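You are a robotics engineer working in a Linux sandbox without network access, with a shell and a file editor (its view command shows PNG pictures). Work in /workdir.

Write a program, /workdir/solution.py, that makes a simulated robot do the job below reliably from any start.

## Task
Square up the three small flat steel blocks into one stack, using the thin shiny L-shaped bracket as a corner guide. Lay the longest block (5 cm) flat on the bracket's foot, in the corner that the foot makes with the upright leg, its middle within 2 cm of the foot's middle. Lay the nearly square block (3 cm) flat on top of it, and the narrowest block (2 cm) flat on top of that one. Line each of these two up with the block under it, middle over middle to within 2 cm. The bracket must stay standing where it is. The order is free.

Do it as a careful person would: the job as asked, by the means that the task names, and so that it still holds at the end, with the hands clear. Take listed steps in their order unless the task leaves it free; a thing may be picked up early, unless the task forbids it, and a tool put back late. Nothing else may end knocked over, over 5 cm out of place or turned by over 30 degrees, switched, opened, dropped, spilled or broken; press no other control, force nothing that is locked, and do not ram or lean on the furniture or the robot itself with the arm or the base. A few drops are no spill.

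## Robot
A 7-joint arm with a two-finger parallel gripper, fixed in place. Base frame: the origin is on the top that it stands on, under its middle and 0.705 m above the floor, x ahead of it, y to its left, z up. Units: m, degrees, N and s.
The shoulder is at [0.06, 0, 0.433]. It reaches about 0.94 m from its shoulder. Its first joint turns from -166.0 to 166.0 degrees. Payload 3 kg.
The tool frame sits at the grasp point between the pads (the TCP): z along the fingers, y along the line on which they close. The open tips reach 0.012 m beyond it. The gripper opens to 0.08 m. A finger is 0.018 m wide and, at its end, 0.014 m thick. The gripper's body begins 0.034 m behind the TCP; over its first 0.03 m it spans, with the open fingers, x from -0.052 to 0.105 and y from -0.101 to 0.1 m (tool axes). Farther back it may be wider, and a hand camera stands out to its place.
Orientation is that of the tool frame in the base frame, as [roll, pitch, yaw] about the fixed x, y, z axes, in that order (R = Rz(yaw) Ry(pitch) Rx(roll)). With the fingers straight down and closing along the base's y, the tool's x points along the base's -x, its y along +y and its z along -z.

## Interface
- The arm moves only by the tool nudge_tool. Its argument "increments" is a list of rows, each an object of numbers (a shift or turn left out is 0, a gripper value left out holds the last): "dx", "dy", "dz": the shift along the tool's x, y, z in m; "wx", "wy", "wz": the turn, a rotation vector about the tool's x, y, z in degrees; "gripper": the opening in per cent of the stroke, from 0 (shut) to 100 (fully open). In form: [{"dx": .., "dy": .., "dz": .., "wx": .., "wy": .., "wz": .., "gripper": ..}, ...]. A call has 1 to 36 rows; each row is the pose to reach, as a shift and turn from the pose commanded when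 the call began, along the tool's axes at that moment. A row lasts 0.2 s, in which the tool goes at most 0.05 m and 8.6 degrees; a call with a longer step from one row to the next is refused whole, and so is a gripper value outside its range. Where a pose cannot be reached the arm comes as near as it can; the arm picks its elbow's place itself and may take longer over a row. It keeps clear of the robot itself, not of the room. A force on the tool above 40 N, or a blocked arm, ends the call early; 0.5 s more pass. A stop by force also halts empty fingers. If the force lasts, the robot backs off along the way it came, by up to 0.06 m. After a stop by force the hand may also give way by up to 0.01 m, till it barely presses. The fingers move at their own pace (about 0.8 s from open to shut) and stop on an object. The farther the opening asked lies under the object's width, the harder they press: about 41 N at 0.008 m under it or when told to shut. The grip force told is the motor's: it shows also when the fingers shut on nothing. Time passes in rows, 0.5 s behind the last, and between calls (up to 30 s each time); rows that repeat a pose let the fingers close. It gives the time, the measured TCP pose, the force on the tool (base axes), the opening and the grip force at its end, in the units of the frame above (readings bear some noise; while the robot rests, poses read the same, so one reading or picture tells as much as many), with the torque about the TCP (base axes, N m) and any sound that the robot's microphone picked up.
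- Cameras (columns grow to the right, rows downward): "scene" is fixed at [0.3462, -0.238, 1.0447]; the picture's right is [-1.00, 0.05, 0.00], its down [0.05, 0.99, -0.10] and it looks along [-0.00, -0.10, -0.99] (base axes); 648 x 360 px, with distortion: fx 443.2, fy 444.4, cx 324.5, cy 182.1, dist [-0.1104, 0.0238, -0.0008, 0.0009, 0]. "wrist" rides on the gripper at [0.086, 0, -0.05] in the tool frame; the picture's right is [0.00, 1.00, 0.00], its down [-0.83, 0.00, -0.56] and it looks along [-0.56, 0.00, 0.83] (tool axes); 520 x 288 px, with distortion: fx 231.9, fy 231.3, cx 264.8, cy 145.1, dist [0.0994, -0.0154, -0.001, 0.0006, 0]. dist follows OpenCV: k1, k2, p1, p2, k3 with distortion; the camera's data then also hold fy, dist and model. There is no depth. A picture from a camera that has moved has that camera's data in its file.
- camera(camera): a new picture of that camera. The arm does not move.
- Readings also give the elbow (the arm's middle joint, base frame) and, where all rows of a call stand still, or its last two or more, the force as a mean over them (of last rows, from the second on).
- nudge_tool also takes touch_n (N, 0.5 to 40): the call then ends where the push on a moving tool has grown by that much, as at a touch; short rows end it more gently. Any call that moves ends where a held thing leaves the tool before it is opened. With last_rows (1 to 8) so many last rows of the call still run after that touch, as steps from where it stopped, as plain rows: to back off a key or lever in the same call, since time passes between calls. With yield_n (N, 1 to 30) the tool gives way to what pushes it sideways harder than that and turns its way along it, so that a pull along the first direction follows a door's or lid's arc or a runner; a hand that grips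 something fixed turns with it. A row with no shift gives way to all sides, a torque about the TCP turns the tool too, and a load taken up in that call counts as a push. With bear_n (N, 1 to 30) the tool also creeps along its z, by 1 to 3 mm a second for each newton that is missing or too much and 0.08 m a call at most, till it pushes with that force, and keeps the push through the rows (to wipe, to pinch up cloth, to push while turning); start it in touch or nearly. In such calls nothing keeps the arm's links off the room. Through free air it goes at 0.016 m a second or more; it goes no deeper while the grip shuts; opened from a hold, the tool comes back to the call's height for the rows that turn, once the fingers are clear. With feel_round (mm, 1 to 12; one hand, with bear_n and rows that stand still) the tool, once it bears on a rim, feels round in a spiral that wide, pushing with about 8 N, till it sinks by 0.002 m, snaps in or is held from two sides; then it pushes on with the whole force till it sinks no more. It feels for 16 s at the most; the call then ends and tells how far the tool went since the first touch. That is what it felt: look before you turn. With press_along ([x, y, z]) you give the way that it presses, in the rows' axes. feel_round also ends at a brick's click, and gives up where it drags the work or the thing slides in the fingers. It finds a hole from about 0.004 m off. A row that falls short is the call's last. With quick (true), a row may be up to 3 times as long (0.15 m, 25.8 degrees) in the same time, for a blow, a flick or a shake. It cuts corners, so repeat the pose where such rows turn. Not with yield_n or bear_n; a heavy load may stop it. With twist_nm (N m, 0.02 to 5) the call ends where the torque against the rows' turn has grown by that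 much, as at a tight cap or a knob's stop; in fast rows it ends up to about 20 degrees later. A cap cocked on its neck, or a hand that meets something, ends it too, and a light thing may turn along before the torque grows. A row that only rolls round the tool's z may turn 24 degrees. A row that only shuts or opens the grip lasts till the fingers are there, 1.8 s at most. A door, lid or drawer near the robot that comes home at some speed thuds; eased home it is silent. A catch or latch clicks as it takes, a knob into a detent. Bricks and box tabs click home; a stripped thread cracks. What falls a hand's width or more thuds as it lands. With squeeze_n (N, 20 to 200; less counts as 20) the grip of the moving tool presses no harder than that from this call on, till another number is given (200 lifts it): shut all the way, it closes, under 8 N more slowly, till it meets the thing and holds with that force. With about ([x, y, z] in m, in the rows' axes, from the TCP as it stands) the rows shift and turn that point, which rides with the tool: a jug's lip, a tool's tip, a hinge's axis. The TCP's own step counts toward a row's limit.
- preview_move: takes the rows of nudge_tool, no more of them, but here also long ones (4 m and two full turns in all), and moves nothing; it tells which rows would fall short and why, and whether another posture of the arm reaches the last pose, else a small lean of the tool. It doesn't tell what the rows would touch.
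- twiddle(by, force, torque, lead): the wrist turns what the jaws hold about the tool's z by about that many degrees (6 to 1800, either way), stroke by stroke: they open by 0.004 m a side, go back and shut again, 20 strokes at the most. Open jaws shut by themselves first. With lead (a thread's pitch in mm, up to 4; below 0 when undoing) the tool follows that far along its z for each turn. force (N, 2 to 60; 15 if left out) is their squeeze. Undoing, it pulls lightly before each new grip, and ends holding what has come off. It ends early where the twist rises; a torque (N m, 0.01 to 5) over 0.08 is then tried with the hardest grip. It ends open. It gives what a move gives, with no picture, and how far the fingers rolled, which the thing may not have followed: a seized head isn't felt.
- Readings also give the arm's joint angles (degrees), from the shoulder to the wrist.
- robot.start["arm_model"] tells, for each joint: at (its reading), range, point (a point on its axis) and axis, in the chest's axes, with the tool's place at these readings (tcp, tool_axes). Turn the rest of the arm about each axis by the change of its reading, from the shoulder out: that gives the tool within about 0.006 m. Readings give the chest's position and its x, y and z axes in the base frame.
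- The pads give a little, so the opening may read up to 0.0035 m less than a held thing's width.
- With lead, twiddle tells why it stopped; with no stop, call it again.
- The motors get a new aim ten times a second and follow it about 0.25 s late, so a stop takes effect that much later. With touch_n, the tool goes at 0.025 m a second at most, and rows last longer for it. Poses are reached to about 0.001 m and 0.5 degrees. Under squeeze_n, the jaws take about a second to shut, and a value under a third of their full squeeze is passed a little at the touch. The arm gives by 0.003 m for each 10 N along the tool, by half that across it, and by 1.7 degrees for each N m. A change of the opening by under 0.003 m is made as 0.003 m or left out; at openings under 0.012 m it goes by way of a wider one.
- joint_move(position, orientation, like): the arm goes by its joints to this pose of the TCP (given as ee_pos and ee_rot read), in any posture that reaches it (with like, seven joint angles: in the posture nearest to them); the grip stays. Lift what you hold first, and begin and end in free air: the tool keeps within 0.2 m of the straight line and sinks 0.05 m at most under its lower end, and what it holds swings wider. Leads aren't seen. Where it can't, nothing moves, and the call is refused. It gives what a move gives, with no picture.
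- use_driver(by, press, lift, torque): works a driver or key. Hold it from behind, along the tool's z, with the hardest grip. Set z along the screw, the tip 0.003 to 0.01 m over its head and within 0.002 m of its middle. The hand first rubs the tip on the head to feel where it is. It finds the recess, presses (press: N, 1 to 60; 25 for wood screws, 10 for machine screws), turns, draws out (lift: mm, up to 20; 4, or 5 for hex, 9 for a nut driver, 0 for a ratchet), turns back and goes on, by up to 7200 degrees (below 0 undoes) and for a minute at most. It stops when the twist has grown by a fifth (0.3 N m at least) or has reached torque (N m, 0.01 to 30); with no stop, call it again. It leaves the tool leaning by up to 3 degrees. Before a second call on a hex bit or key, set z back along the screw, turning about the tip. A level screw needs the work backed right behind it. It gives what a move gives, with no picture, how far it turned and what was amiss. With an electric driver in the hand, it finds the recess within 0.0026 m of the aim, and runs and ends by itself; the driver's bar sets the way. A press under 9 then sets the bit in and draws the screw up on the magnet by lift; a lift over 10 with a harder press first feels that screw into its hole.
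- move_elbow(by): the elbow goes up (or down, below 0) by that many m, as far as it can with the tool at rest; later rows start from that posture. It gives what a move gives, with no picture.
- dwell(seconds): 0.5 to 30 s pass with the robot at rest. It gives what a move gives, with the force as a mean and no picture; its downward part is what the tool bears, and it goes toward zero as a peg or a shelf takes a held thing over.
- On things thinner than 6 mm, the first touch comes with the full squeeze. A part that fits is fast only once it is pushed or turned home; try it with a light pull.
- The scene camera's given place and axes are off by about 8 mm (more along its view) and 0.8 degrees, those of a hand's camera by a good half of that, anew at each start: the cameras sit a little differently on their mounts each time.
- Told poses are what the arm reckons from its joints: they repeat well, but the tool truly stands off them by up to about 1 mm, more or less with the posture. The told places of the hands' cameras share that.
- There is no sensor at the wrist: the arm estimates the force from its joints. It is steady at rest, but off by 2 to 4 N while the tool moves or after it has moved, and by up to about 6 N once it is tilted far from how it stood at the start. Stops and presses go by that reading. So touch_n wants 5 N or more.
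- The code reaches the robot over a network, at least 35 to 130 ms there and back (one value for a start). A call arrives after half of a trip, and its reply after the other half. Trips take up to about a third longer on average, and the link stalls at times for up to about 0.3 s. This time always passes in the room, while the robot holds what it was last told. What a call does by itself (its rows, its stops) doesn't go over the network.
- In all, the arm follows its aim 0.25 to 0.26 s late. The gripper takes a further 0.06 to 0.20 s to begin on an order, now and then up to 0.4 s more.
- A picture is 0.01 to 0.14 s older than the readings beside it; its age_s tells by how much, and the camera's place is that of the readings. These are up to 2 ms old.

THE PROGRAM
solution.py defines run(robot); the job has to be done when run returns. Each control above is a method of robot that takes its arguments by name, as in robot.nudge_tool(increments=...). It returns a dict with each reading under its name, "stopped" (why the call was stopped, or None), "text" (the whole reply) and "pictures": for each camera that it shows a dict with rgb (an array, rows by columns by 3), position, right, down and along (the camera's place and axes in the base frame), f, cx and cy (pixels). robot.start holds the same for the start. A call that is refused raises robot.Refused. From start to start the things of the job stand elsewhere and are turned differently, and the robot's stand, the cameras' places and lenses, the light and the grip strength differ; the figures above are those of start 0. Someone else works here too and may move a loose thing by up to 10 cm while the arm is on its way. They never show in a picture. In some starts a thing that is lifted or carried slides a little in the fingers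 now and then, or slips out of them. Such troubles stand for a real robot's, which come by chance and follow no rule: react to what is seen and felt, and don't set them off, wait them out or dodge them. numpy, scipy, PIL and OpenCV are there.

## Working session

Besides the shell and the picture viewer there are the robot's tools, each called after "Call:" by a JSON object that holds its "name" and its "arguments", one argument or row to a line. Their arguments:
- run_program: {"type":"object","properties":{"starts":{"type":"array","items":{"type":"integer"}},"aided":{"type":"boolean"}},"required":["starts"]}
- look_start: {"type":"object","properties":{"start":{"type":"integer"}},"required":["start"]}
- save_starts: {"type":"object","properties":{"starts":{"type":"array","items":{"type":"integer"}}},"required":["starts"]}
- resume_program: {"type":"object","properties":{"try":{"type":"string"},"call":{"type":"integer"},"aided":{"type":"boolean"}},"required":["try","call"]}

Start 0 reads:
t: 0.0
ee_pos: [0.1621, -0.4813, 0.2264]
ee_rot: [-180.0, 0.0, 180.0]
ft_force: [0.0, 0.0, 0.0]
ft_torque: [0.0, 0.0, 0.0]
width: 0.0801
grasp_force: 0.0
joint angles: [-78.0, 11.3, -0.1, 139.1, 0.0, 29.6, -78.0]
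elbow: [0.0899, -0.1401, 0.7271]
chest position: [-0.0002, -0.0, 0.433]
chest axes: [[1.0, 0.0004, 0.0], [-0.0004, 1.0, 0.0], [0.0, 0.0, 1.0]]
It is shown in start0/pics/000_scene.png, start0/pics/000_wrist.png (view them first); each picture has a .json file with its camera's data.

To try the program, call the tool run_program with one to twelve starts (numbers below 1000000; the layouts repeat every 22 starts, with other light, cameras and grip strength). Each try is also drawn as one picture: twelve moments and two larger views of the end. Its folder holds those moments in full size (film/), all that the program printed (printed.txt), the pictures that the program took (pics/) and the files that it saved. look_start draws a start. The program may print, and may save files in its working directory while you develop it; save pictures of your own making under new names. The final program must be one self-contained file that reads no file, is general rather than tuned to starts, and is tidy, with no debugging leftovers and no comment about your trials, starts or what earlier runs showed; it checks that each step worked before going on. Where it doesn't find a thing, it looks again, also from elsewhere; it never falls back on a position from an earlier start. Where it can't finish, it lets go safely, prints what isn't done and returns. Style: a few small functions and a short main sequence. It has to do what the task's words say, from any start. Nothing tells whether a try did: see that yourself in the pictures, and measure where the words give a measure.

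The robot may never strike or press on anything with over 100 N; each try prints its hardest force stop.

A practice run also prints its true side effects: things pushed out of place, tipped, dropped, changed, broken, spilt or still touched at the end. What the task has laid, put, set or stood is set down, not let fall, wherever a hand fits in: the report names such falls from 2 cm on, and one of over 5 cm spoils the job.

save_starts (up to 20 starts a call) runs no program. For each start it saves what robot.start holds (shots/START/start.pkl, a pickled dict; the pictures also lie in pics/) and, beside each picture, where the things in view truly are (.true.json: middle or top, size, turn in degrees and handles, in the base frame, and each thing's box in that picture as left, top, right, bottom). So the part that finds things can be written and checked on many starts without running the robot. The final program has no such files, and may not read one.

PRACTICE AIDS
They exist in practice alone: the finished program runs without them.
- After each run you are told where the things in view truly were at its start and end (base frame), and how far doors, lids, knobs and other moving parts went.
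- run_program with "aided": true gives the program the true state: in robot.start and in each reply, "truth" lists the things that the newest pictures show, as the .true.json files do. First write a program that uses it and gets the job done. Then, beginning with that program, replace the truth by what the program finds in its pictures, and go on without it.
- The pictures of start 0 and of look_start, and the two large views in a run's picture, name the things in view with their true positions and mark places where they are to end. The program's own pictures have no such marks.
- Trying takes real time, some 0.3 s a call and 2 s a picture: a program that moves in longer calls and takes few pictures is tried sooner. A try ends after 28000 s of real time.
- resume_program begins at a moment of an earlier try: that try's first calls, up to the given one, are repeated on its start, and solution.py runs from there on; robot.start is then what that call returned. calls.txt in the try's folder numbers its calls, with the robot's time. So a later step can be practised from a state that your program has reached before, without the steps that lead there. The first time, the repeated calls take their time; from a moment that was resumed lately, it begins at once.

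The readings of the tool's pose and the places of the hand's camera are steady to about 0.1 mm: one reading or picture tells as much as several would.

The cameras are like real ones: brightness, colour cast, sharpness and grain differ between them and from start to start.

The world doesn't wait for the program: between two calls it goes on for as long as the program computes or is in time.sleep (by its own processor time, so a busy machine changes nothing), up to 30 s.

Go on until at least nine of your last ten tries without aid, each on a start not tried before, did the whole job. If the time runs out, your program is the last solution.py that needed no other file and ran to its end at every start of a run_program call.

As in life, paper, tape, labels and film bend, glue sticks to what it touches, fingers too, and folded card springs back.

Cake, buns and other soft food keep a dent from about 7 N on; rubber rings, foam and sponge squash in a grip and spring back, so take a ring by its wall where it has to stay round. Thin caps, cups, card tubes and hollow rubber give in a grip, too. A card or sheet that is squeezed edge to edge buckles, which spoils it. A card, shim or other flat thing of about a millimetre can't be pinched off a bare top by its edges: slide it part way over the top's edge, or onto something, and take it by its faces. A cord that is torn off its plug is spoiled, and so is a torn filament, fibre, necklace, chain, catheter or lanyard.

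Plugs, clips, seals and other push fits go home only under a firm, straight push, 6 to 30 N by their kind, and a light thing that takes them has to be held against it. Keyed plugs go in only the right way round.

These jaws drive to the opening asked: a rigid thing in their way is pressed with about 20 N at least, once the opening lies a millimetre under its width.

```bash
cd /workdir; ls -laR . | head -50; cat start0/pics/*.json; nproc; python3 -c "import cv2,scipy,numpy;print(cv2.__version__,scipy.__version__,numpy.__version__)"
```

```text
.:
total 16
drwxr-xr-x  4 agent agent 4096 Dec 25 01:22 .
drwxr-xr-x 22 root  root  4096 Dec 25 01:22 ..
drwxr-xr-x  2 agent agent 4096 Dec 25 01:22 pics
drwxr-xr-x  3 agent agent 4096 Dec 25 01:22 start0

./pics:
total 8
drwxr-xr-x 2 agent agent 4096 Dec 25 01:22 .
drwxr-xr-x 4 agent agent 4096 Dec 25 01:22 ..

./start0:
total 12
drwxr-xr-x 3 agent agent 4096 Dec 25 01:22 .
drwxr-xr-x 4 agent agent 4096 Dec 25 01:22 ..
drwxr-xr-x 2 agent agent 4096 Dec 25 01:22 pics

./start0/pics:
total 584
drwxr-xr-x 2 agent agent   4096 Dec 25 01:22 .
drwxr-xr-x 3 agent agent   4096 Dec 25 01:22 ..
-rw-r--r-- 1 agent agent    276 Jan  1  1970 000_scene.json
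-rw-r--r-- 1 agent agent 364617 Jan  1  1970 000_scene.png
-rw-r--r-- 1 agent agent    275 Jan  1  1970 000_wrist.json
-rw-r--r-- 1 agent agent 212529 Jan  1  1970 000_wrist.png
{"position": [0.3462, -0.238, 1.0447], "right": [-0.999, 0.0457, 0.0], "down": [0.0454, 0.9939, -0.1008], "along": [-0.0046, -0.1007, -0.9949], "f": 443.2, "cx": 324.5, "cy": 182.1, "fy": 444.4, "dist": [-0.1104, 0.0238, -0.0008, 0.0009, 0], "model": "radial", "age_s": 0.078}{"position": [0.0761, -0.4816, 0.2769], "right": [-0.0002, 1.0, -0.0001], "down": [0.8273, 0.0003, 0.5617], "along": [0.5617, 0.0001, -0.8273], "f": 231.9, "cx": 264.8, "cy": 145.1, "fy": 231.3, "dist": [0.0994, -0.0154, -0.001, 0.0006, 0], "model": "radial", "age_s": 0.092}2
4.12.0 1.16.1 2.3.5
```

View /workdir/start0/pics/000_scene.png

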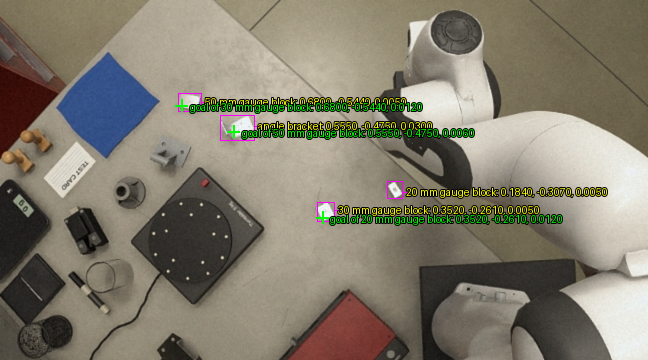

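View /workdir/start0/pics/000_wrist.png

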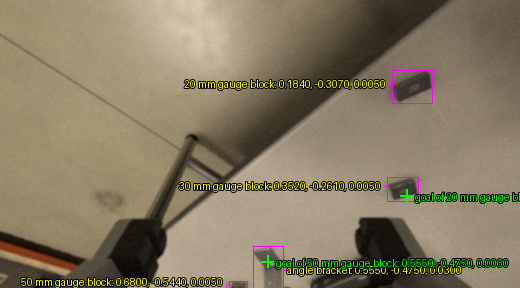

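Call:
{"name": "save_starts", "arguments": {
  "starts": [0,1,2,3,4,5,6,7,8,9,10,11,12,13,14,15,16,17,18,19]
}}

```text
shots/0: start.pkl, pics/000_scene.true.json, pics/000_wrist.true.json
shots/1: start.pkl, pics/000_scene.true.json, pics/000_wrist.true.json
shots/2: start.pkl, pics/000_scene.true.json, pics/000_wrist.true.json
shots/3: start.pkl, pics/000_scene.true.json, pics/000_wrist.true.json
shots/4: start.pkl, pics/000_scene.true.json, pics/000_wrist.true.json
shots/5: start.pkl, pics/000_scene.true.json, pics/000_wrist.true.json
shots/6: start.pkl, pics/000_scene.true.json, pics/000_wrist.true.json
shots/7: start.pkl, pics/000_scene.true.json, pics/000_wrist.true.json
shots/8: start.pkl, pics/000_scene.true.json, pics/000_wrist.true.json
shots/9: start.pkl, pics/000_scene.true.json, pics/000_wrist.true.json
shots/10: start.pkl, pics/000_scene.true.json, pics/000_wrist.true.json
shots/11: start.pkl, pics/000_scene.true.json, pics/000_wrist.true.json
shots/12: start.pkl, pics/000_scene.true.json, pics/000_wrist.true.json
shots/13: start.pkl, pics/000_scene.true.json, pics/000_wrist.true.json
shots/14: start.pkl, pics/000_scene.true.json, pics/000_wrist.true.json
shots/15: start.pkl, pics/000_scene.true.json, pics/000_wrist.true.json
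shots/16: start.pkl, pics/000_scene.true.json, pics/000_wrist.true.json
shots/17: start.pkl, pics/000_scene.true.json, pics/000_wrist.true.json
shots/18: start.pkl, pics/000_scene.true.json, pics/000_wrist.true.json
shots/19: start.pkl, pics/000_scene.true.json, pics/000_wrist.true.json
```

```bash
cd /workdir; ls -R shots | head -40; ls pics | head; cat shots/0/pics/*.true.json
```

```text
shots:
0
1
10
11
12
13
14
15
16
17
18
19
2
3
4
5
6
7
8
9

shots/0:
pics
start.pkl

shots/0/pics:
000_scene.json
000_scene.png
000_scene.true.json
000_wrist.json
000_wrist.png
000_wrist.true.json

shots/1:
pics
start.pkl

shots/1/pics:
000_scene.json
{"time_s": 0.0, "things": [{"name": "50 mm gauge block", "centre": [0.68, -0.544, 0.005], "size": [0.05, 0.035, 0.009], "yaw": 167.0, "tilt": 0, "foot_top_z": [0.0, 0.009], "box": [178, 93, 201, 111]}, {"name": "angle bracket", "centre": [0.555, -0.475, 0.03], "size": [0.06, 0.04, 0.06], "yaw": -156.0, "tilt": 0, "foot_top_z": [0.0, 0.06], "box": [220, 115, 254, 140]}, {"name": "30 mm gauge block", "centre": [0.352, -0.261, 0.005], "size": [0.03, 0.035, 0.009], "yaw": -154.0, "tilt": 0, "foot_top_z": [0.0, 0.009], "box": [317, 202, 334, 221]}, {"name": "20 mm gauge block", "centre": [0.184, -0.307, 0.005], "size": [0.02, 0.035, 0.009], "yaw": 30.0, "tilt": 0, "foot_top_z": [0.0, 0.009], "box": [387, 181, 402, 198]}]}{"time_s": 0.0, "things": [{"name": "50 mm gauge block", "centre": [0.68, -0.544, 0.005], "size": [0.05, 0.035, 0.009], "yaw": 167.0, "tilt": 0, "foot_top_z": [0.0, 0.009], "box": [229, 281, 247, 290]}, {"name": "angle bracket", "centre": [0.555, -0.475, 0.03], "size": [0.06, 0.04, 0.06], "yaw": -156.0, "tilt": 0, "foot_top_z": [0.0, 0.06], "box": [253, 246, 283, 290]}, {"name": "30 mm gauge block", "centre": [0.352, -0.261,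 0.005], "size": [0.03, 0.035, 0.009], "yaw": -154.0, "tilt": 0, "foot_top_z": [0.0, 0.009], "box": [387, 177, 418, 201]}, {"name": "20 mm gauge block", "centre": [0.184, -0.307, 0.005], "size": [0.02, 0.035, 0.009], "yaw": 30.0, "tilt": 0, "foot_top_z": [0.0, 0.009], "box": [392, 70, 432, 103]}]}
```

Call:
{"name": "save_starts", "arguments": {
  "starts": [20,21,22,23,24,25,26,27,28,29,30,31,32,33,34,35,36,37,38,39]
}}

```text
shots/20: start.pkl, pics/000_scene.true.json, pics/000_wrist.true.json
shots/21: start.pkl, pics/000_scene.true.json, pics/000_wrist.true.json
shots/22: start.pkl, pics/000_scene.true.json, pics/000_wrist.true.json
shots/23: start.pkl, pics/000_scene.true.json, pics/000_wrist.true.json
shots/24: start.pkl, pics/000_scene.true.json, pics/000_wrist.true.json
shots/25: start.pkl, pics/000_scene.true.json, pics/000_wrist.true.json
shots/26: start.pkl, pics/000_scene.true.json, pics/000_wrist.true.json
shots/27: start.pkl, pics/000_scene.true.json, pics/000_wrist.true.json
shots/28: start.pkl, pics/000_scene.true.json, pics/000_wrist.true.json
shots/29: start.pkl, pics/000_scene.true.json, pics/000_wrist.true.json
shots/30: start.pkl, pics/000_scene.true.json, pics/000_wrist.true.json
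shots/31: start.pkl, pics/000_scene.true.json, pics/000_wrist.true.json
shots/32: start.pkl, pics/000_scene.true.json, pics/000_wrist.true.json
shots/33: start.pkl, pics/000_scene.true.json, pics/000_wrist.true.json
shots/34: start.pkl, pics/000_scene.true.json, pics/000_wrist.true.json
shots/35: start.pkl, pics/000_scene.true.json, pics/000_wrist.true.json
shots/36: start.pkl, pics/000_scene.true.json, pics/000_wrist.true.json
shots/37: start.pkl, pics/000_scene.true.json, pics/000_wrist.true.json
shots/38: start.pkl, pics/000_scene.true.json, pics/000_wrist.true.json
shots/39: start.pkl, pics/000_scene.true.json, pics/000_wrist.true.json
```

```bash
cd /workdir; cat > show.py <<'E'
import pickle,json,numpy as np
s=pickle.load(open('shots/0/start.pkl','rb'))
for k,v in s.items():
    if k=='pictures':
        for c,p in v.items(): print(c,{a:(b if a!='rgb' else b.shape) for a,b in p.items()})
    else: print(k,v)
for i in range(24):
    s=pickle.load(open(f'shots/{i}/start.pkl','rb'))
    t=json.load(open(f'shots/{i}/pics/000_scene.true.json'))
    p=s['pictures']['scene']
    print(i,s['ee_pos'],s['ee_rot'],p['position'],p['along'],p['f'],p['rgb'].shape)
    for th in t['things']: print('     ',th['name'],th['centre'],th['size'],th['yaw'],th['tilt'],th['foot_top_z'])
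E
python3 show.py
```

```text
stopped None
text t: 0.0
ee_pos: [0.1621, -0.4813, 0.2264]
ee_rot: [-180.0, 0.0, 180.0]
ft_force: [0.0, 0.0, 0.0]
ft_torque: [0.0, 0.0, 0.0]
width: 0.0801
grasp_force: 0.0
joint angles: [-78.0, 11.3, -0.1, 139.1, 0.0, 29.6, -78.0]
elbow: [0.0899, -0.1401, 0.7271]
chest position: [-0.0002, -0.0, 0.433]
chest axes: [[1.0, 0.0004, 0.0], [-0.0004, 1.0, 0.0], [0.0, 0.0, 1.0]]
t 0.0
ee_pos [0.1621, -0.4813, 0.2264]
ee_rot [-180.0, 0.0, 180.0]
ft_force [0.0, 0.0, 0.0]
ft_torque [0.0, 0.0, 0.0]
width 0.0801
grasp_force 0.0
joint angles [-78.0, 11.3, -0.1, 139.1, 0.0, 29.6, -78.0]
elbow [0.0899, -0.1401, 0.7271]
chest position [-0.0002, -0.0, 0.433]
chest axes [[1.0, 0.0004, 0.0], [-0.0004, 1.0, 0.0], [0.0, 0.0, 1.0]]
scene {'position': array([ 0.3462, -0.238 ,  1.0447]), 'right': array([-0.999 ,  0.0457,  0.    ]), 'down': array([ 0.0454,  0.9939, -0.1008]), 'along': array([-0.0046, -0.1007, -0.9949]), 'f': 443.2, 'cx': 324.5, 'cy': 182.1, 'fy': 444.4, 'dist': array([-0.1104,  0.0238, -0.0008,  0.0009,  0.    ]), 'model': 'radial', 'age_s': 0.078, 'rgb': (360, 648, 3)}
wrist {'position': array([ 0.0761, -0.4816,  0.2769]), 'right': array([-2.e-04,  1.e+00, -1.e-04]), 'down': array([8.273e-01, 3.000e-04, 5.617e-01]), 'along': array([ 5.617e-01,  1.000e-04, -8.273e-01]), 'f': 231.9, 'cx': 264.8, 'cy': 145.1, 'fy': 231.3, 'dist': array([ 0.0994, -0.0154, -0.001 ,  0.0006,  0.    ]), 'model': 'radial', 'age_s': 0.092, 'rgb': (288, 520, 3)}
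arm_model {'at': [-77.98, 11.31, -0.06, 139.13, 0.03, 29.56, -78.01], 'range': [[-164.0, 164.0], [-99.0, 99.0], [-164.0, 164.0], [6.0, 174.0], [-164.0, 164.0], [-33.0, 179.0], [-209.0, 119.0]], 'point': [[0.06, 0.0, 0.0], [0.06, 0.0, 0.0], [0.0729, -0.0606, 0.3099], [0.0897, -0.1397, 0.2937], [0.1438, -0.3953, 0.0004], [0.1438, -0.3953, 0.0004], [0.162, -0.4814, -0.1066]], 'axis': [[0.0, 0.0, 1.0], [0.9781, 0.2083, 0.0], [0.0408, -0.1918, 0.9806], [0.9783, 0.2073, -0.0002], [0.1021, -0.4827, -0.8698], [0.9784, 0.2069, 0.0], [0.0, 0.0, -1.0]], 'slides': [False, False, False, False, False, False, False], 'tcp': [0.162, -0.4814, -0.2066], 'tool_axes': [[-1.0, 0.0008, 0.0], [0.0008, 1.0, 0.0], [0.0, 0.0, -1.0]]}
0 [0.1621, -0.4813, 0.2264] [-180.0, 0.0, 180.0] [ 0.3462 -0.238   1.0447] [-0.0046 -0.1007 -0.9949] 443.2 (360, 648, 3)
      50 mm gauge block [0.68, -0.544, 0.005] [0.05, 0.035, 0.009] 167.0 0 [0.0, 0.009]
      angle bracket [0.555, -0.475, 0.03] [0.06, 0.04, 0.06] -156.0 0 [0.0, 0.06]
      30 mm gauge block [0.352, -0.261, 0.005] [0.03, 0.035, 0.009] -154.0 0 [0.0, 0.009]
      20 mm gauge block [0.184, -0.307, 0.005] [0.02, 0.035, 0.009] 30.0 0 [0.0, 0.009]
1 [0.5096, 0.1637, 0.2376] [-180.0, 0.0, -179.9] [0.656  0.0683 0.9318] [-0.1836 -0.0976 -0.9781] 344.0 (360, 648, 3)
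      50 mm gauge block [0.807, 0.007, 0.005] [0.05, 0.035, 0.009] 62.0 0 [0.0, 0.009]
      angle bracket [0.735, -0.007, 0.03] [0.06, 0.04, 0.06] 118.0 0 [0.0, 0.06]
      30 mm gauge block [0.617, 0.078, 0.005] [0.03, 0.035, 0.009] 134.0 0 [0.0, 0.009]
      20 mm gauge block [0.467, -0.062, 0.005] [0.02, 0.035, 0.009] -125.0 0 [0.0, 0.009]Traceback (most recent call last):
  File "/workdir/show.py", line 12, in <module>
    for th in t['things']: print('     ',th['name'],th['centre'],th['size'],th['yaw'],th['tilt'],th['foot_top_z'])
                                                                 ~~^^^^^^^^
KeyError: 'size'
```

```bash
cd /workdir; cat > show.py <<'E'
import pickle,json,numpy as np
for i in range(26):
    s=pickle.load(open(f'shots/{i}/start.pkl','rb'))
    t=json.load(open(f'shots/{i}/pics/000_scene.true.json'))
    p=s['pictures']['scene']
    print(i,s['ee_pos'],s['ee_rot'],p['position'],p['along'],p['f'],s['pictures']['wrist']['f'], s['joint angles'][0])
    for th in t['things']: print('     ',*[v for k,v in th.items() if k not in('box','size')], 'r=%.2f'%np.hypot(th['centre'][0]-.06,th['centre'][1]) if 'centre' in th else '')
E
python3 show.py; cat shots/2/pics/000_scene.true.json
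python3 - <<'E'
import cv2,numpy as np,pickle
for k in range(4):
    ims=[]
    for i in range(k*6,k*6+6):
        s=pickle.load(open(f'shots/{i}/start.pkl','rb'))
        im=s['pictures']['scene']['rgb'][:,:,::-1].copy()
        cv2.putText(im,str(i),(5,20),0,.7,(0,255,255),2)
        ims.append(im)
    cv2.imwrite(f'/tmp/m{k}.png',np.vstack([np.hstack(ims[j:j+2]) for j in (0,2,4)]))
E
```

```text
0 [0.1621, -0.4813, 0.2264] [-180.0, 0.0, 180.0] [ 0.3462 -0.238   1.0447] [-0.0046 -0.1007 -0.9949] 443.2 231.9 -78.0
      50 mm gauge block [0.68, -0.544, 0.005] 167.0 0 [0.0, 0.009] r=0.82
      angle bracket [0.555, -0.475, 0.03] -156.0 0 [0.0, 0.06] r=0.69
      30 mm gauge block [0.352, -0.261, 0.005] -154.0 0 [0.0, 0.009] r=0.39
      20 mm gauge block [0.184, -0.307, 0.005] 30.0 0 [0.0, 0.009] r=0.33
1 [0.5096, 0.1637, 0.2376] [-180.0, 0.0, -179.9] [0.656  0.0683 0.9318] [-0.1836 -0.0976 -0.9781] 344.0 231.9 19.9
      50 mm gauge block [0.807, 0.007, 0.005] 62.0 0 [0.0, 0.009] r=0.75
      angle bracket [0.735, -0.007, 0.03] 118.0 0 [0.0, 0.06] r=0.68
      30 mm gauge block [0.617, 0.078, 0.005] 134.0 0 [0.0, 0.009] r=0.56
      20 mm gauge block [0.467, -0.062, 0.005] -125.0 0 [0.0, 0.009] r=0.41
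      lens shutter [0.376, 0.307, 0.037] [[0.385, 0.332, 0.037]] slides [0.0, 1.0, 0.0] 0.0 [0.0, 0.034] r=0.44
      turntable plate [0.72, 0.33, 0.037] turns [0.0, 0.0, 1.0] [0.72, 0.33, 0.037] 0.0 [0.0, 360.0] r=0.74
      scanning turntable [0.72, 0.315, 0.015] 0.0 0 [0.0, 0.03] r=0.73
      turntable switch [0.786, 0.208, 0.039] [[0.786, 0.208, 0.04]] slides [1.0, 0.0, 0.0] 0.0 [0.0, 0.018] r=0.76
      red scanner panel [0.251, 0.32, 0.05] 0.0 0 [0.0, 0.1] r=0.37
      battery latch [0.206, 0.405, 0.106] [[0.206, 0.412, 0.111]] turns [0.0, 0.0, -1.0] [0.206, 0.373, 0.1] 0.0 [0.0, 90.0] r=0.43
      battery pack [0.206, 0.425, 0.084] 0.0 0 [0.069, 0.099] r=0.45
2 [0.3663, -0.2529, 0.2154] [180.0, 0.0, 180.0] [0.5703 0.1456 0.9988] [-0.1203 -0.1468 -0.9818] 443.2 231.9 -39.3
      50 mm gauge block [0.823, -0.013, 0.005] 30.0 0 [0.0, 0.009] r=0.76
      angle bracket [0.53, -0.078, 0.03] 121.0 0 [0.0, 0.06] r=0.48
      30 mm gauge block [0.315, 0.074, 0.005] 121.0 0 [0.0, 0.009] r=0.27
      20 mm gauge block [0.714, -0.048, 0.005] 84.0 0 [0.0, 0.009] r=0.66
3 [0.4873, 0.2756, 0.2566] [-180.0, 0.0, -180.0] [ 0.3163 -0.1012  0.956 ] [ 0.1833  0.0917 -0.9788] 443.2 231.9 32.5
      50 mm gauge block [0.594, 0.054, 0.005] -108.0 0 [0.0, 0.009] r=0.54
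      angle bracket [0.662, -0.062, 0.03] 158.0 0 [0.0, 0.06] r=0.61
      30 mm gauge block [0.283, -0.079, 0.005] 94.0 0 [0.0, 0.009] r=0.24
      20 mm gauge block [0.325, 0.015, 0.005] -171.0 0 [0.0, 0.009] r=0.27
      lens shutter [0.376, 0.307, 0.037] [[0.385, 0.332, 0.037]] slides [0.0, 1.0, 0.0] 0.0 [0.0, 0.034] r=0.44
      red scanner panel [0.251, 0.32, 0.05] 0.0 0 [0.0, 0.1] r=0.37
      turntable plate [0.72, 0.33, 0.037] turns [0.0, 0.0, 1.0] [0.72, 0.33, 0.037] 0.0 [0.0, 360.0] r=0.74
      scanner scan key [0.211, 0.238, 0.07] [[0.211, 0.238, 0.072]] slides [0.0, 0.0, -1.0] -0.0 [0.0, 0.002] r=0.28
      scanning turntable [0.72, 0.315, 0.015] 0.0 0 [0.0, 0.03] r=0.73
      scanner power key [0.211, 0.198, 0.07] [[0.211, 0.198, 0.072]] slides [0.0, 0.0, -1.0] -0.0 [0.0, 0.002] r=0.25
      battery latch [0.206, 0.405, 0.106] [[0.206, 0.412, 0.111]] turns [0.0, 0.0, -1.0] [0.206, 0.373, 0.1] 0.0 [0.0, 90.0] r=0.43
      battery pack [0.206, 0.425, 0.084] 0.0 0 [0.069, 0.099] r=0.45
      bright steel bracket [0.55, 0.56, 0.02] 0.0 0 [0.0, 0.04] r=0.74
      turntable switch [0.786, 0.208, 0.039] [[0.786, 0.208, 0.04]] slides [1.0, 0.0, 0.0] 0.0 [0.0, 0.018] r=0.76
      matting spray trigger [0.53, 0.699, 0.18] [[0.53, 0.693, 0.175]] turns [1.0, 0.0, 0.0] [0.53, 0.704, 0.203] -0.0 [0.0, 20.0] r=0.84
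4 [0.4012, -0.1954, 0.2183] [-180.0, 0.0, -180.0] [0.5331 0.0147 0.9747] [ 0.0495 -0.0591 -0.997 ] 443.2 231.9 -29.3
      50 mm gauge block [0.59, -0.111, 0.005] -155.0 0 [0.0, 0.009] r=0.54
      angle bracket [0.768, -0.022, 0.03] 145.0 0 [0.0, 0.06] r=0.71
      30 mm gauge block [0.617, -0.046, 0.005] 19.0 0 [0.0, 0.009] r=0.56
      20 mm gauge block [0.335, -0.063, 0.005] 98.0 0 [0.0, 0.009] r=0.28
5 [0.4783, -0.085, 0.2985] [180.0, 0.0, -180.0] [0.4972 0.1578 0.9513] [-0.0107 -0.1821 -0.9832] 443.2 231.9 22.9
      50 mm gauge block [0.777, -0.116, 0.005] -164.0 0 [0.0, 0.009] r=0.73
      angle bracket [0.771, 0.111, 0.03] 110.0 0 [0.0, 0.06] r=0.72
      30 mm gauge block [0.655, 0.109, 0.005] 72.0 0 [0.0, 0.009] r=0.60
      20 mm gauge block [0.415, -0.057, 0.005] 8.0 0 [0.0, 0.009] r=0.36
      scanner power key [0.261, 0.198, 0.07] [[0.261, 0.198, 0.072]] slides [0.0, 0.0, -1.0] -0.0 [0.0, 0.002] r=0.28
6 [0.4746, 0.2967, 0.2832] [180.0, 0.0, 180.0] [ 0.4246 -0.1976  0.9374] [ 0.0834  0.238  -0.9677] 443.2 231.9 35.4
      50 mm gauge block [0.82, 0.002, 0.005] 66.0 0 [0.0, 0.009] r=0.76
      angle bracket [0.566, 0.009, 0.03] 162.0 0 [0.0, 0.06] r=0.51
      30 mm gauge block [0.65, -0.122, 0.005] -6.0 0 [0.0, 0.009] r=0.60
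      20 mm gauge block [0.404, -0.093, 0.005] 118.0 0 [0.0, 0.009] r=0.36
      lens shutter [0.426, 0.307, 0.037] [[0.435, 0.332, 0.037]] slides [0.0, 1.0, 0.0] 0.0 [0.0, 0.034] r=0.48
      red scanner panel [0.301, 0.32, 0.05] 0.0 0 [0.0, 0.1] r=0.40
      battery latch [0.256, 0.405, 0.106] [[0.256, 0.412, 0.111]] turns [0.0, 0.0, -1.0] [0.256, 0.373, 0.1] 0.0 [0.0, 90.0] r=0.45
      scanner scan key [0.261, 0.238, 0.07] [[0.261, 0.238, 0.072]] slides [0.0, 0.0, -1.0] -0.0 [0.0, 0.002] r=0.31
      scanner power key [0.261, 0.198, 0.07] [[0.261, 0.198, 0.072]] slides [0.0, 0.0, -1.0] -0.0 [0.0, 0.002] r=0.28
      battery pack [0.256, 0.425, 0.084] 0.0 0 [0.069, 0.099] r=0.47
      turntable plate [0.77, 0.33, 0.037] turns [0.0, 0.0, 1.0] [0.77, 0.33, 0.037] 0.0 [0.0, 360.0] r=0.78
      bright steel bracket [0.6, 0.56, 0.02] 0.0 0 [0.0, 0.04] r=0.78
      scanning turntable [0.77, 0.315, 0.015] 0.0 0 [0.0, 0.03] r=0.78
      calibration block [0.47, 0.67, 0.045] 8.0 0 [0.0, 0.09] r=0.79
      turntable switch [0.836, 0.208, 0.039] [[0.836, 0.208, 0.04]] slides [1.0, 0.0, 0.0] 0.0 [0.0, 0.018] r=0.80
7 [0.3575, -0.2949, 0.2258] [-180.0, 0.0, -179.9] [ 0.6679 -0.0764  0.9749] [-0.1991  0.1037 -0.9745] 355.2 231.9 -44.5
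      50 mm gauge block [0.776, -0.069, 0.005] 31.0 0 [0.0, 0.009] r=0.72
      angle bracket [0.656, 0.117, 0.03] 33.0 0 [0.0, 0.06] r=0.61
      30 mm gauge block [0.296, 0.01, 0.005] 117.0 0 [0.0, 0.009] r=0.24
      20 mm gauge block [0.417, -0.096, 0.005] -76.0 0 [0.0, 0.009] r=0.37
8 [0.1519, 0.4524, 0.2283] [180.0, 0.0, 180.0] [0.3939 0.0752 0.958 ] [-0.1254  0.3356 -0.9336] 443.2 231.9 77.8
      50 mm gauge block [0.612, 0.554, 0.005] 135.0 0 [0.0, 0.009] r=0.78
      angle bracket [0.511, 0.512, 0.03] 146.0 0 [0.0, 0.06] r=0.68
      30 mm gauge block [0.168, 0.291, 0.005] -45.0 0 [0.0, 0.009] r=0.31
      20 mm gauge block [0.205, 0.252, 0.005] -178.0 0 [0.0, 0.009] r=0.29
      red scanner panel [-0.049, 0.403, 0.05] 45.0 0 [0.0, 0.1] r=0.42
      scanner power key [0.009, 0.289, 0.07] [[0.009, 0.289, 0.072]] slides [0.0, 0.0, -1.0] -0.0 [0.0, 0.002] r=0.29
      scanner scan key [-0.019, 0.317, 0.07] [[-0.019, 0.317, 0.072]] slides [0.0, 0.0, -1.0] -0.0 [0.0, 0.002] r=0.33
      battery latch [-0.141, 0.432, 0.106] [[-0.145, 0.437, 0.111]] turns [0.0, 0.0, -1.0] [-0.118, 0.409, 0.1] 0.0 [0.0, 90.0] r=0.48
      battery pack [-0.155, 0.446, 0.084] 45.0 0 [0.069, 0.099] r=0.50
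      turntable plate [0.276, 0.742, 0.037] turns [0.0, 0.0, 1.0] [0.276, 0.742, 0.037] 0.0 [0.0, 360.0] r=0.77
      scanning turntable [0.287, 0.732, 0.015] 45.0 0 [0.0, 0.03] r=0.77
      turntable switch [0.409, 0.703, 0.039] [[0.409, 0.703, 0.04]] slides [0.71, 0.71, 0.0] 0.0 [0.0, 0.018] r=0.78
      bright steel bracket [-0.007, 0.785, 0.02] 45.0 0 [0.0, 0.04] r=0.79
9 [0.4578, -0.1465, 0.2976] [-180.0, 0.0, 180.0] [0.7462 0.0816 0.9771] [-0.2169 -0.1615 -0.9627] 443.2 231.9 22.2
      50 mm gauge block [0.828, -0.114, 0.005] 131.0 0 [0.0, 0.009] r=0.78
      angle bracket [0.621, -0.002, 0.03] 40.0 0 [0.0, 0.06] r=0.56
      30 mm gauge block [0.284, 0.032, 0.005] -147.0 0 [0.0, 0.009] r=0.23
      20 mm gauge block [0.553, -0.027, 0.005] -50.0 0 [0.0, 0.009] r=0.49
10 [0.5432, 0.0963, 0.201] [180.0, 0.0, 180.0] [ 0.7031 -0.048   0.9439] [-0.154   0.0672 -0.9858] 336.9 231.9 11.3
      50 mm gauge block [0.879, 0.004, 0.005] 111.0 0 [0.0, 0.009] r=0.82
      angle bracket [0.735, 0.101, 0.03] 86.0 0 [0.0, 0.06] r=0.68
      30 mm gauge block [0.609, -0.084, 0.005] 158.0 0 [0.0, 0.009] r=0.56
      20 mm gauge block [0.511, 0.002, 0.005] -112.0 0 [0.0, 0.009] r=0.45
      turntable switch [0.786, 0.208, 0.039] [[0.786, 0.208, 0.04]] slides [1.0, 0.0, 0.0] 0.0 [0.0, 0.018] r=0.76
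      lens shutter [0.376, 0.307, 0.037] [[0.385, 0.332, 0.037]] slides [0.0, 1.0, 0.0] 0.0 [0.0, 0.034] r=0.44
      turntable plate [0.72, 0.33, 0.037] turns [0.0, 0.0, 1.0] [0.72, 0.33, 0.037] 0.0 [0.0, 360.0] r=0.74
      scanning turntable [0.72, 0.315, 0.015] 0.0 0 [0.0, 0.03] r=0.73
      red scanner panel [0.251, 0.32, 0.05] 0.0 0 [0.0, 0.1] r=0.37
      primed door hinge half [0.91, 0.22, 0.029] 20.0 0 [0.0, 0.057] r=0.88
11 [0.4233, 0.1419, 0.2477] [180.0, -0.3, -180.0] [ 0.3751 -0.0367  1.0012] [ 0.0529  0.094  -0.9942] 443.2 231.9 18.6
      50 mm gauge block [0.758, 0.08, 0.005] -89.0 0 [0.0, 0.009] r=0.70
      angle bracket [0.405, -0.051, 0.03] -92.0 0 [0.0, 0.06] r=0.35
      30 mm gauge block [0.29, -0.06, 0.005] 45.0 0 [0.0, 0.009] r=0.24
      20 mm gauge block [0.361, 0.092, 0.005] 87.0 0 [0.0, 0.009] r=0.31
      lens shutter [0.376, 0.307, 0.037] [[0.385, 0.332, 0.037]] slides [0.0, 1.0, 0.0] 0.0 [0.0, 0.034] r=0.44
      scanner power key [0.211, 0.198, 0.07] [[0.211, 0.198, 0.072]] slides [0.0, 0.0, -1.0] -0.0 [0.0, 0.002] r=0.25
      scanner scan key [0.211, 0.238, 0.07] [[0.211, 0.238, 0.072]] slides [0.0, 0.0, -1.0] -0.0 [0.0, 0.002] r=0.28
      red scanner panel [0.251, 0.32, 0.05] 0.0 0 [0.0, 0.1] r=0.37
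      battery pack [0.206, 0.425, 0.084] 0.0 0 [0.069, 0.099] r=0.45
      turntable plate [0.72, 0.33, 0.037] turns [0.0, 0.0, 1.0] [0.72, 0.33, 0.037] 0.0 [0.0, 360.0] r=0.74
      scanning turntable [0.72, 0.315, 0.015] 0.0 0 [0.0, 0.03] r=0.73
      turntable switch [0.786, 0.208, 0.039] [[0.786, 0.208, 0.04]] slides [1.0, 0.0, 0.0] 0.0 [0.0, 0.018] r=0.76
12 [0.3847, -0.2821, 0.2129] [-180.0, 0.0, 180.0] [ 0.5751 -0.318   0.8647] [-0.1507  0.4211 -0.8944] 443.2 231.9 -38.8
      50 mm gauge block [0.707, -0.02, 0.005] -129.0 0 [0.0, 0.009] r=0.65
      angle bracket [0.597, 0.112, 0.03] 96.0 0 [0.0, 0.06] r=0.55
      30 mm gauge block [0.457, -0.067, 0.005] 47.0 0 [0.0, 0.009] r=0.40
      20 mm gauge block [0.631, -0.044, 0.005] -98.0 0 [0.0, 0.009] r=0.57
13 [0.3014, 0.3803, 0.2086] [180.0, 0.0, -180.0] [0.7737 0.0684 0.9641] [-0.2691  0.0222 -0.9629] 303.5 231.9 57.3
      50 mm gauge block [0.879, 0.083, 0.005] 32.0 0 [0.0, 0.009] r=0.82
      angle bracket [0.769, 0.047, 0.03] -147.0 0 [0.0, 0.06] r=0.71
      30 mm gauge block [0.421, 0.105, 0.005] 87.0 0 [0.0, 0.009] r=0.38
      20 mm gauge block [0.572, 0.078, 0.005] -126.0 0 [0.0, 0.009] r=0.52
      battery latch [0.406, 0.405, 0.106] [[0.406, 0.412, 0.111]] turns [0.0, 0.0, -1.0] [0.406, 0.373, 0.1] 0.0 [0.0, 90.0] r=0.53
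      battery pack [0.406, 0.425, 0.084] 0.0 0 [0.069, 0.099] r=0.55
      scanner scan key [0.411, 0.238, 0.07] [[0.411, 0.238, 0.072]] slides [0.0, 0.0, -1.0] -0.0 [0.0, 0.002] r=0.42
      red scanner panel [0.451, 0.32, 0.05] 0.0 0 [0.0, 0.1] r=0.51
      scanner power key [0.411, 0.198, 0.07] [[0.411, 0.198, 0.072]] slides [0.0, 0.0, -1.0] -0.0 [0.0, 0.002] r=0.40
      battery pack [0.352, 0.65, 0.047] 0.0 0 [0.032, 0.062] r=0.71
      lens shutter [0.576, 0.307, 0.037] [[0.585, 0.332, 0.037]] slides [0.0, 1.0, 0.0] 0.0 [0.0, 0.034] r=0.60
      battery charger [0.37, 0.65, 0.02] 0.0 0 [0.0, 0.039] r=0.72
14 [0.4072, -0.1976, 0.3003] [180.0, 0.0, 180.0] [0.5912 0.0773 1.2518] [-0.1339 -0.1334 -0.982 ] 443.2 231.9 -29.3
      50 mm gauge block [0.624, -0.112, 0.005] 162.0 0 [0.0, 0.009] r=0.58
      angle bracket [0.708, -0.094, 0.03] 164.0 0 [0.0, 0.06] r=0.65
      30 mm gauge block [0.619, 0.041, 0.005] 18.0 0 [0.0, 0.009] r=0.56
      20 mm gauge block [0.378, -0.081, 0.005] -157.0 0 [0.0, 0.009] r=0.33
15 [0.4317, -0.2214, 0.224] [180.0, 0.0, 180.0] [0.646  0.192  0.9553] [-0.0816 -0.1832 -0.9797] 443.2 231.9 -30.0
      50 mm gauge block [0.892, 0.056, 0.005] -42.0 0 [0.0, 0.009] r=0.83
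      angle bracket [0.497, 0.091, 0.03] 20.0 0 [0.0, 0.06] r=0.45
      30 mm gauge block [0.633, -0.019, 0.005] -26.0 0 [0.0, 0.009] r=0.57
      20 mm gauge block [0.703, 0.026, 0.005] 84.0 0 [0.0, 0.009] r=0.64
16 [0.1853, -0.4953, 0.1972] [-180.0, 0.1, 179.8] [ 0.4518 -0.2052  1.0178] [-0.1473 -0.1888 -0.9709] 443.2 231.9 -74.6
      50 mm gauge block [0.532, -0.673, 0.005] 169.0 0 [0.0, 0.009] r=0.82
      angle bracket [0.234, -0.303, 0.03] -178.0 0 [0.0, 0.06] r=0.35
      30 mm gauge block [0.258, -0.17, 0.005] -89.0 0 [0.0, 0.009] r=0.26
      20 mm gauge block [0.289, -0.442, 0.005] 6.0 0 [0.0, 0.009] r=0.50
17 [0.4535, 0.1598, 0.2659] [-180.0, 0.0, 180.0] [ 0.7707 -0.0951  0.9981] [-0.2226  0.1594 -0.9618] 407.2 231.9 19.3
      50 mm gauge block [0.886, 0.023, 0.005] -34.0 0 [0.0, 0.009] r=0.83
      angle bracket [0.502, 0.025, 0.03] -96.0 0 [0.0, 0.06] r=0.44
      30 mm gauge block [0.317, 0.058, 0.005] -148.0 0 [0.0, 0.009] r=0.26
      20 mm gauge block [0.7, -0.099, 0.005] 76.0 0 [0.0, 0.009] r=0.65
      lens shutter [0.376, 0.307, 0.037] [[0.385, 0.332, 0.037]] slides [0.0, 1.0, 0.0] 0.0 [0.0, 0.034] r=0.44
      scanner power key [0.211, 0.198, 0.07] [[0.211, 0.198, 0.072]] slides [0.0, 0.0, -1.0] -0.0 [0.0, 0.002] r=0.25
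      red scanner panel [0.251, 0.32, 0.05] 0.0 0 [0.0, 0.1] r=0.37
      turntable plate [0.72, 0.33, 0.037] turns [0.0, 0.0, 1.0] [0.72, 0.33, 0.037] 0.0 [0.0, 360.0] r=0.74
      scanning turntable [0.72, 0.315, 0.015] 0.0 0 [0.0, 0.03] r=0.73
      turntable switch [0.786, 0.208, 0.039] [[0.786, 0.208, 0.04]] slides [1.0, 0.0, 0.0] 0.0 [0.0, 0.018] r=0.76
      battery pack [0.206, 0.425, 0.084] 0.0 0 [0.069, 0.099] r=0.45
18 [0.5583, 0.0411, 0.2282] [-180.0, 0.0, 180.0] [ 0.7884 -0.1695  0.993 ] [-0.3126  0.1182 -0.9425] 298.2 231.9 3.7
      50 mm gauge block [0.882, -0.108, 0.005] 118.0 0 [0.0, 0.009] r=0.83
      angle bracket [0.615, -0.042, 0.03] 154.0 0 [0.0, 0.06] r=0.56
      30 mm gauge block [0.296, -0.108, 0.005] -82.0 0 [0.0, 0.009] r=0.26
      20 mm gauge block [0.679, 0.018, 0.005] 7.0 0 [0.0, 0.009] r=0.62
      turntable switch [0.786, 0.208, 0.039] [[0.786, 0.208, 0.04]] slides [1.0, 0.0, 0.0] 0.0 [0.0, 0.018] r=0.76
      lens shutter [0.376, 0.307, 0.037] [[0.385, 0.332, 0.037]] slides [0.0, 1.0, 0.0] 0.0 [0.0, 0.034] r=0.44
      scanning turntable [0.72, 0.315, 0.015] 0.0 0 [0.0, 0.03] r=0.73
      turntable plate [0.72, 0.33, 0.037] turns [0.0, 0.0, 1.0] [0.72, 0.33, 0.037] 0.0 [0.0, 360.0] r=0.74
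      red scanner panel [0.251, 0.32, 0.05] 0.0 0 [0.0, 0.1] r=0.37
      primed door hinge half [0.91, 0.22, 0.029] 20.0 0 [0.0, 0.057] r=0.88
19 [0.4706, -0.1943, 0.279] [-180.0, 0.0, -179.9] [0.3653 0.1184 1.0311] [ 0.1389 -0.1846 -0.973 ] 443.2 231.9 -24.8
      50 mm gauge block [0.72, -0.077, 0.005] -66.0 0 [0.0, 0.009] r=0.66
      angle bracket [0.813, 0.091, 0.03] -161.0 0 [0.0, 0.06] r=0.76
      30 mm gauge block [0.282, 0.041, 0.005] -18.0 0 [0.0, 0.009] r=0.23
      20 mm gauge block [0.355, -0.106, 0.005] 141.0 0 [0.0, 0.009] r=0.31
20 [0.1697, -0.4313, 0.2565] [179.9, 0.0, -179.9] [ 0.3962 -0.2663  1.0077] [-0.1823 -0.0691 -0.9808] 443.2 231.9 -75.5
      50 mm gauge block [0.502, -0.565, 0.005] -158.0 0 [0.0, 0.009] r=0.72
      angle bracket [0.364, -0.389, 0.03] -148.0 0 [0.0, 0.06] r=0.49
      30 mm gauge block [0.12, -0.223, 0.005] 5.0 0 [0.0, 0.009] r=0.23
      20 mm gauge block [0.418, -0.31, 0.005] 163.0 0 [0.0, 0.009] r=0.47
21 [0.4247, -0.2351, 0.2222] [-180.0, 0.1, -179.9] [ 0.304  -0.0271  0.9855] [ 0.2822  0.065  -0.9572] 423.2 231.9 -32.0
      50 mm gauge block [0.768, -0.023, 0.005] -96.0 0 [0.0, 0.009] r=0.71
      angle bracket [0.616, 0.006, 0.03] 18.0 0 [0.0, 0.06] r=0.56
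      30 mm gauge block [0.607, 0.073, 0.005] -27.0 0 [0.0, 0.009] r=0.55
      20 mm gauge block [0.32, -0.066, 0.005] 0.0 0 [0.0, 0.009] r=0.27
22 [0.2882, -0.4327, 0.2763] [180.0, 0.0, -179.9] [0.4987 0.0745 1.3099] [-0.1278 -0.3326 -0.9344] 443.2 231.9 -61.8
      50 mm gauge block [0.68, -0.544, 0.005] 167.0 0 [0.0, 0.009] r=0.82
      angle bracket [0.555, -0.475, 0.03] -156.0 0 [0.0, 0.06] r=0.69
      30 mm gauge block [0.352, -0.261, 0.005] -154.0 0 [0.0, 0.009] r=0.39
      20 mm gauge block [0.184, -0.307, 0.005] 30.0 0 [0.0, 0.009] r=0.33
      turntable switch [0.632, -0.338, 0.039] [[0.632, -0.338, 0.04]] slides [0.71, -0.71, 0.0] 0.0 [0.0, 0.018] r=0.66
23 [0.4125, 0.3524, 0.2061] [180.0, 0.0, 180.0] [0.8244 0.0081 0.9119] [-0.3375  0.0521 -0.9399] 337.8 231.9 46.5
      50 mm gauge block [0.807, 0.007, 0.005] 62.0 0 [0.0, 0.009] r=0.75
      angle bracket [0.735, -0.007, 0.03] 118.0 0 [0.0, 0.06] r=0.68
      30 mm gauge block [0.617, 0.078, 0.005] 134.0 0 [0.0, 0.009] r=0.56
      20 mm gauge block [0.467, -0.062, 0.005] -125.0 0 [0.0, 0.009] r=0.41
      lens shutter [0.376, 0.307, 0.037] [[0.385, 0.332, 0.037]] slides [0.0, 1.0, 0.0] 0.0 [0.0, 0.034] r=0.44
      red scanner panel [0.251, 0.32, 0.05] 0.0 0 [0.0, 0.1] r=0.37
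      scanner scan key [0.211, 0.238, 0.07] [[0.211, 0.238, 0.072]] slides [0.0, 0.0, -1.0] -0.0 [0.0, 0.002] r=0.28
      scanner power key [0.211, 0.198, 0.07] [[0.211, 0.198, 0.072]] slides [0.0, 0.0, -1.0] -0.0 [0.0, 0.002] r=0.25
      bright steel bracket [0.55, 0.56, 0.02] 0.0 0 [0.0, 0.04] r=0.74
      turntable plate [0.72, 0.33, 0.037] turns [0.0, 0.0, 1.0] [0.72, 0.33, 0.037] 0.0 [0.0, 360.0] r=0.74
      calibration block [0.42, 0.67, 0.045] 8.0 0 [0.0, 0.09] r=0.76
      scanning turntable [0.72, 0.315, 0.015] 0.0 0 [0.0, 0.03] r=0.73
      matting spray trigger [0.53, 0.699, 0.18] [[0.53, 0.693, 0.175]] turns [1.0, 0.0, 0.0] [0.53, 0.704, 0.203] -0.0 [0.0, 20.0] r=0.84
      matting spray [0.53, 0.73, 0.112] 90.0 0 [0.0, 0.225] r=0.87
      battery pack [0.152, 0.65, 0.047] 0.0 0 [0.032, 0.062] r=0.66
      battery charger [0.17, 0.65, 0.02] 0.0 0 [0.0, 0.039] r=0.66
24 [0.5454, -0.1251, 0.2157] [179.9, -0.2, 179.7] [0.584  0.2735 0.9634] [-0.1384 -0.3099 -0.9406] 443.2 231.9 -14.2
      50 mm gauge block [0.823, -0.013, 0.005] 30.0 0 [0.0, 0.009] r=0.76
      angle bracket [0.53, -0.078, 0.03] 121.0 0 [0.0, 0.06] r=0.48
      30 mm gauge block [0.315, 0.074, 0.005] 121.0 0 [0.0, 0.009] r=0.27
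      20 mm gauge block [0.714, -0.048, 0.005] 84.0 0 [0.0, 0.009] r=0.66
      scanner power key [0.311, 0.198, 0.07] [[0.311, 0.198, 0.072]] slides [0.0, 0.0, -1.0] -0.0 [0.0, 0.002] r=0.32
25 [0.4912, 0.2678, 0.2997] [-179.9, -0.1, -180.0] [0.6137 0.052  0.9394] [-0.2021 -0.1149 -0.9726] 443.2 231.9 31.7
      50 mm gauge block [0.594, 0.054, 0.005] -108.0 0 [0.0, 0.009] r=0.54
      angle bracket [0.662, -0.062, 0.03] 158.0 0 [0.0, 0.06] r=0.61
      30 mm gauge block [0.283, -0.079, 0.005] 94.0 0 [0.0, 0.009] r=0.24
      20 mm gauge block [0.325, 0.015, 0.005] -171.0 0 [0.0, 0.009] r=0.27
      lens shutter [0.376, 0.307, 0.037] [[0.385, 0.332, 0.037]] slides [0.0, 1.0, 0.0] 0.0 [0.0, 0.034] r=0.44
      red scanner panel [0.251, 0.32, 0.05] 0.0 0 [0.0, 0.1] r=0.37
      turntable plate [0.72, 0.33, 0.037] turns [0.0, 0.0, 1.0] [0.72, 0.33, 0.037] 0.0 [0.0, 360.0] r=0.74
      scanner scan key [0.211, 0.238, 0.07] [[0.211, 0.238, 0.072]] slides [0.0, 0.0, -1.0] -0.0 [0.0, 0.002] r=0.28
      scanning turntable [0.72, 0.315, 0.015] 0.0 0 [0.0, 0.03] r=0.73
      scanner power key [0.211, 0.198, 0.07] [[0.211, 0.198, 0.072]] slides [0.0, 0.0, -1.0] -0.0 [0.0, 0.002] r=0.25
      turntable switch [0.786, 0.208, 0.039] [[0.786, 0.208, 0.04]] slides [1.0, 0.0, 0.0] 0.0 [0.0, 0.018] r=0.76
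      bright steel bracket [0.55, 0.56, 0.02] 0.0 0 [0.0, 0.04] r=0.74
{"time_s": 0.0, "things": [{"name": "50 mm gauge block", "centre": [0.823, -0.013, 0.005], "size": [0.05, 0.035, 0.009], "yaw": 30.0, "tilt": 0, "foot_top_z": [0.0, 0.009], "box": [177, 275, 202, 303]}, {"name": "angle bracket", "centre": [0.53, -0.078, 0.03], "size": [0.06, 0.04, 0.06], "yaw": 121.0, "tilt": 0, "foot_top_z": [0.0, 0.06], "box": [257, 166, 290, 196]}, {"name": "30 mm gauge block", "centre": [0.315, 0.074, 0.005], "size": [0.03, 0.035, 0.009], "yaw": 121.0, "tilt": 0, "foot_top_z": [0.0, 0.009], "box": [382, 166, 399, 185]}, {"name": "20 mm gauge block", "centre": [0.714, -0.048, 0.005], "size": [0.02, 0.035, 0.009], "yaw": 84.0, "tilt": 0, "foot_top_z": [0.0, 0.009], "box": [210, 237, 229, 254]}]}
```

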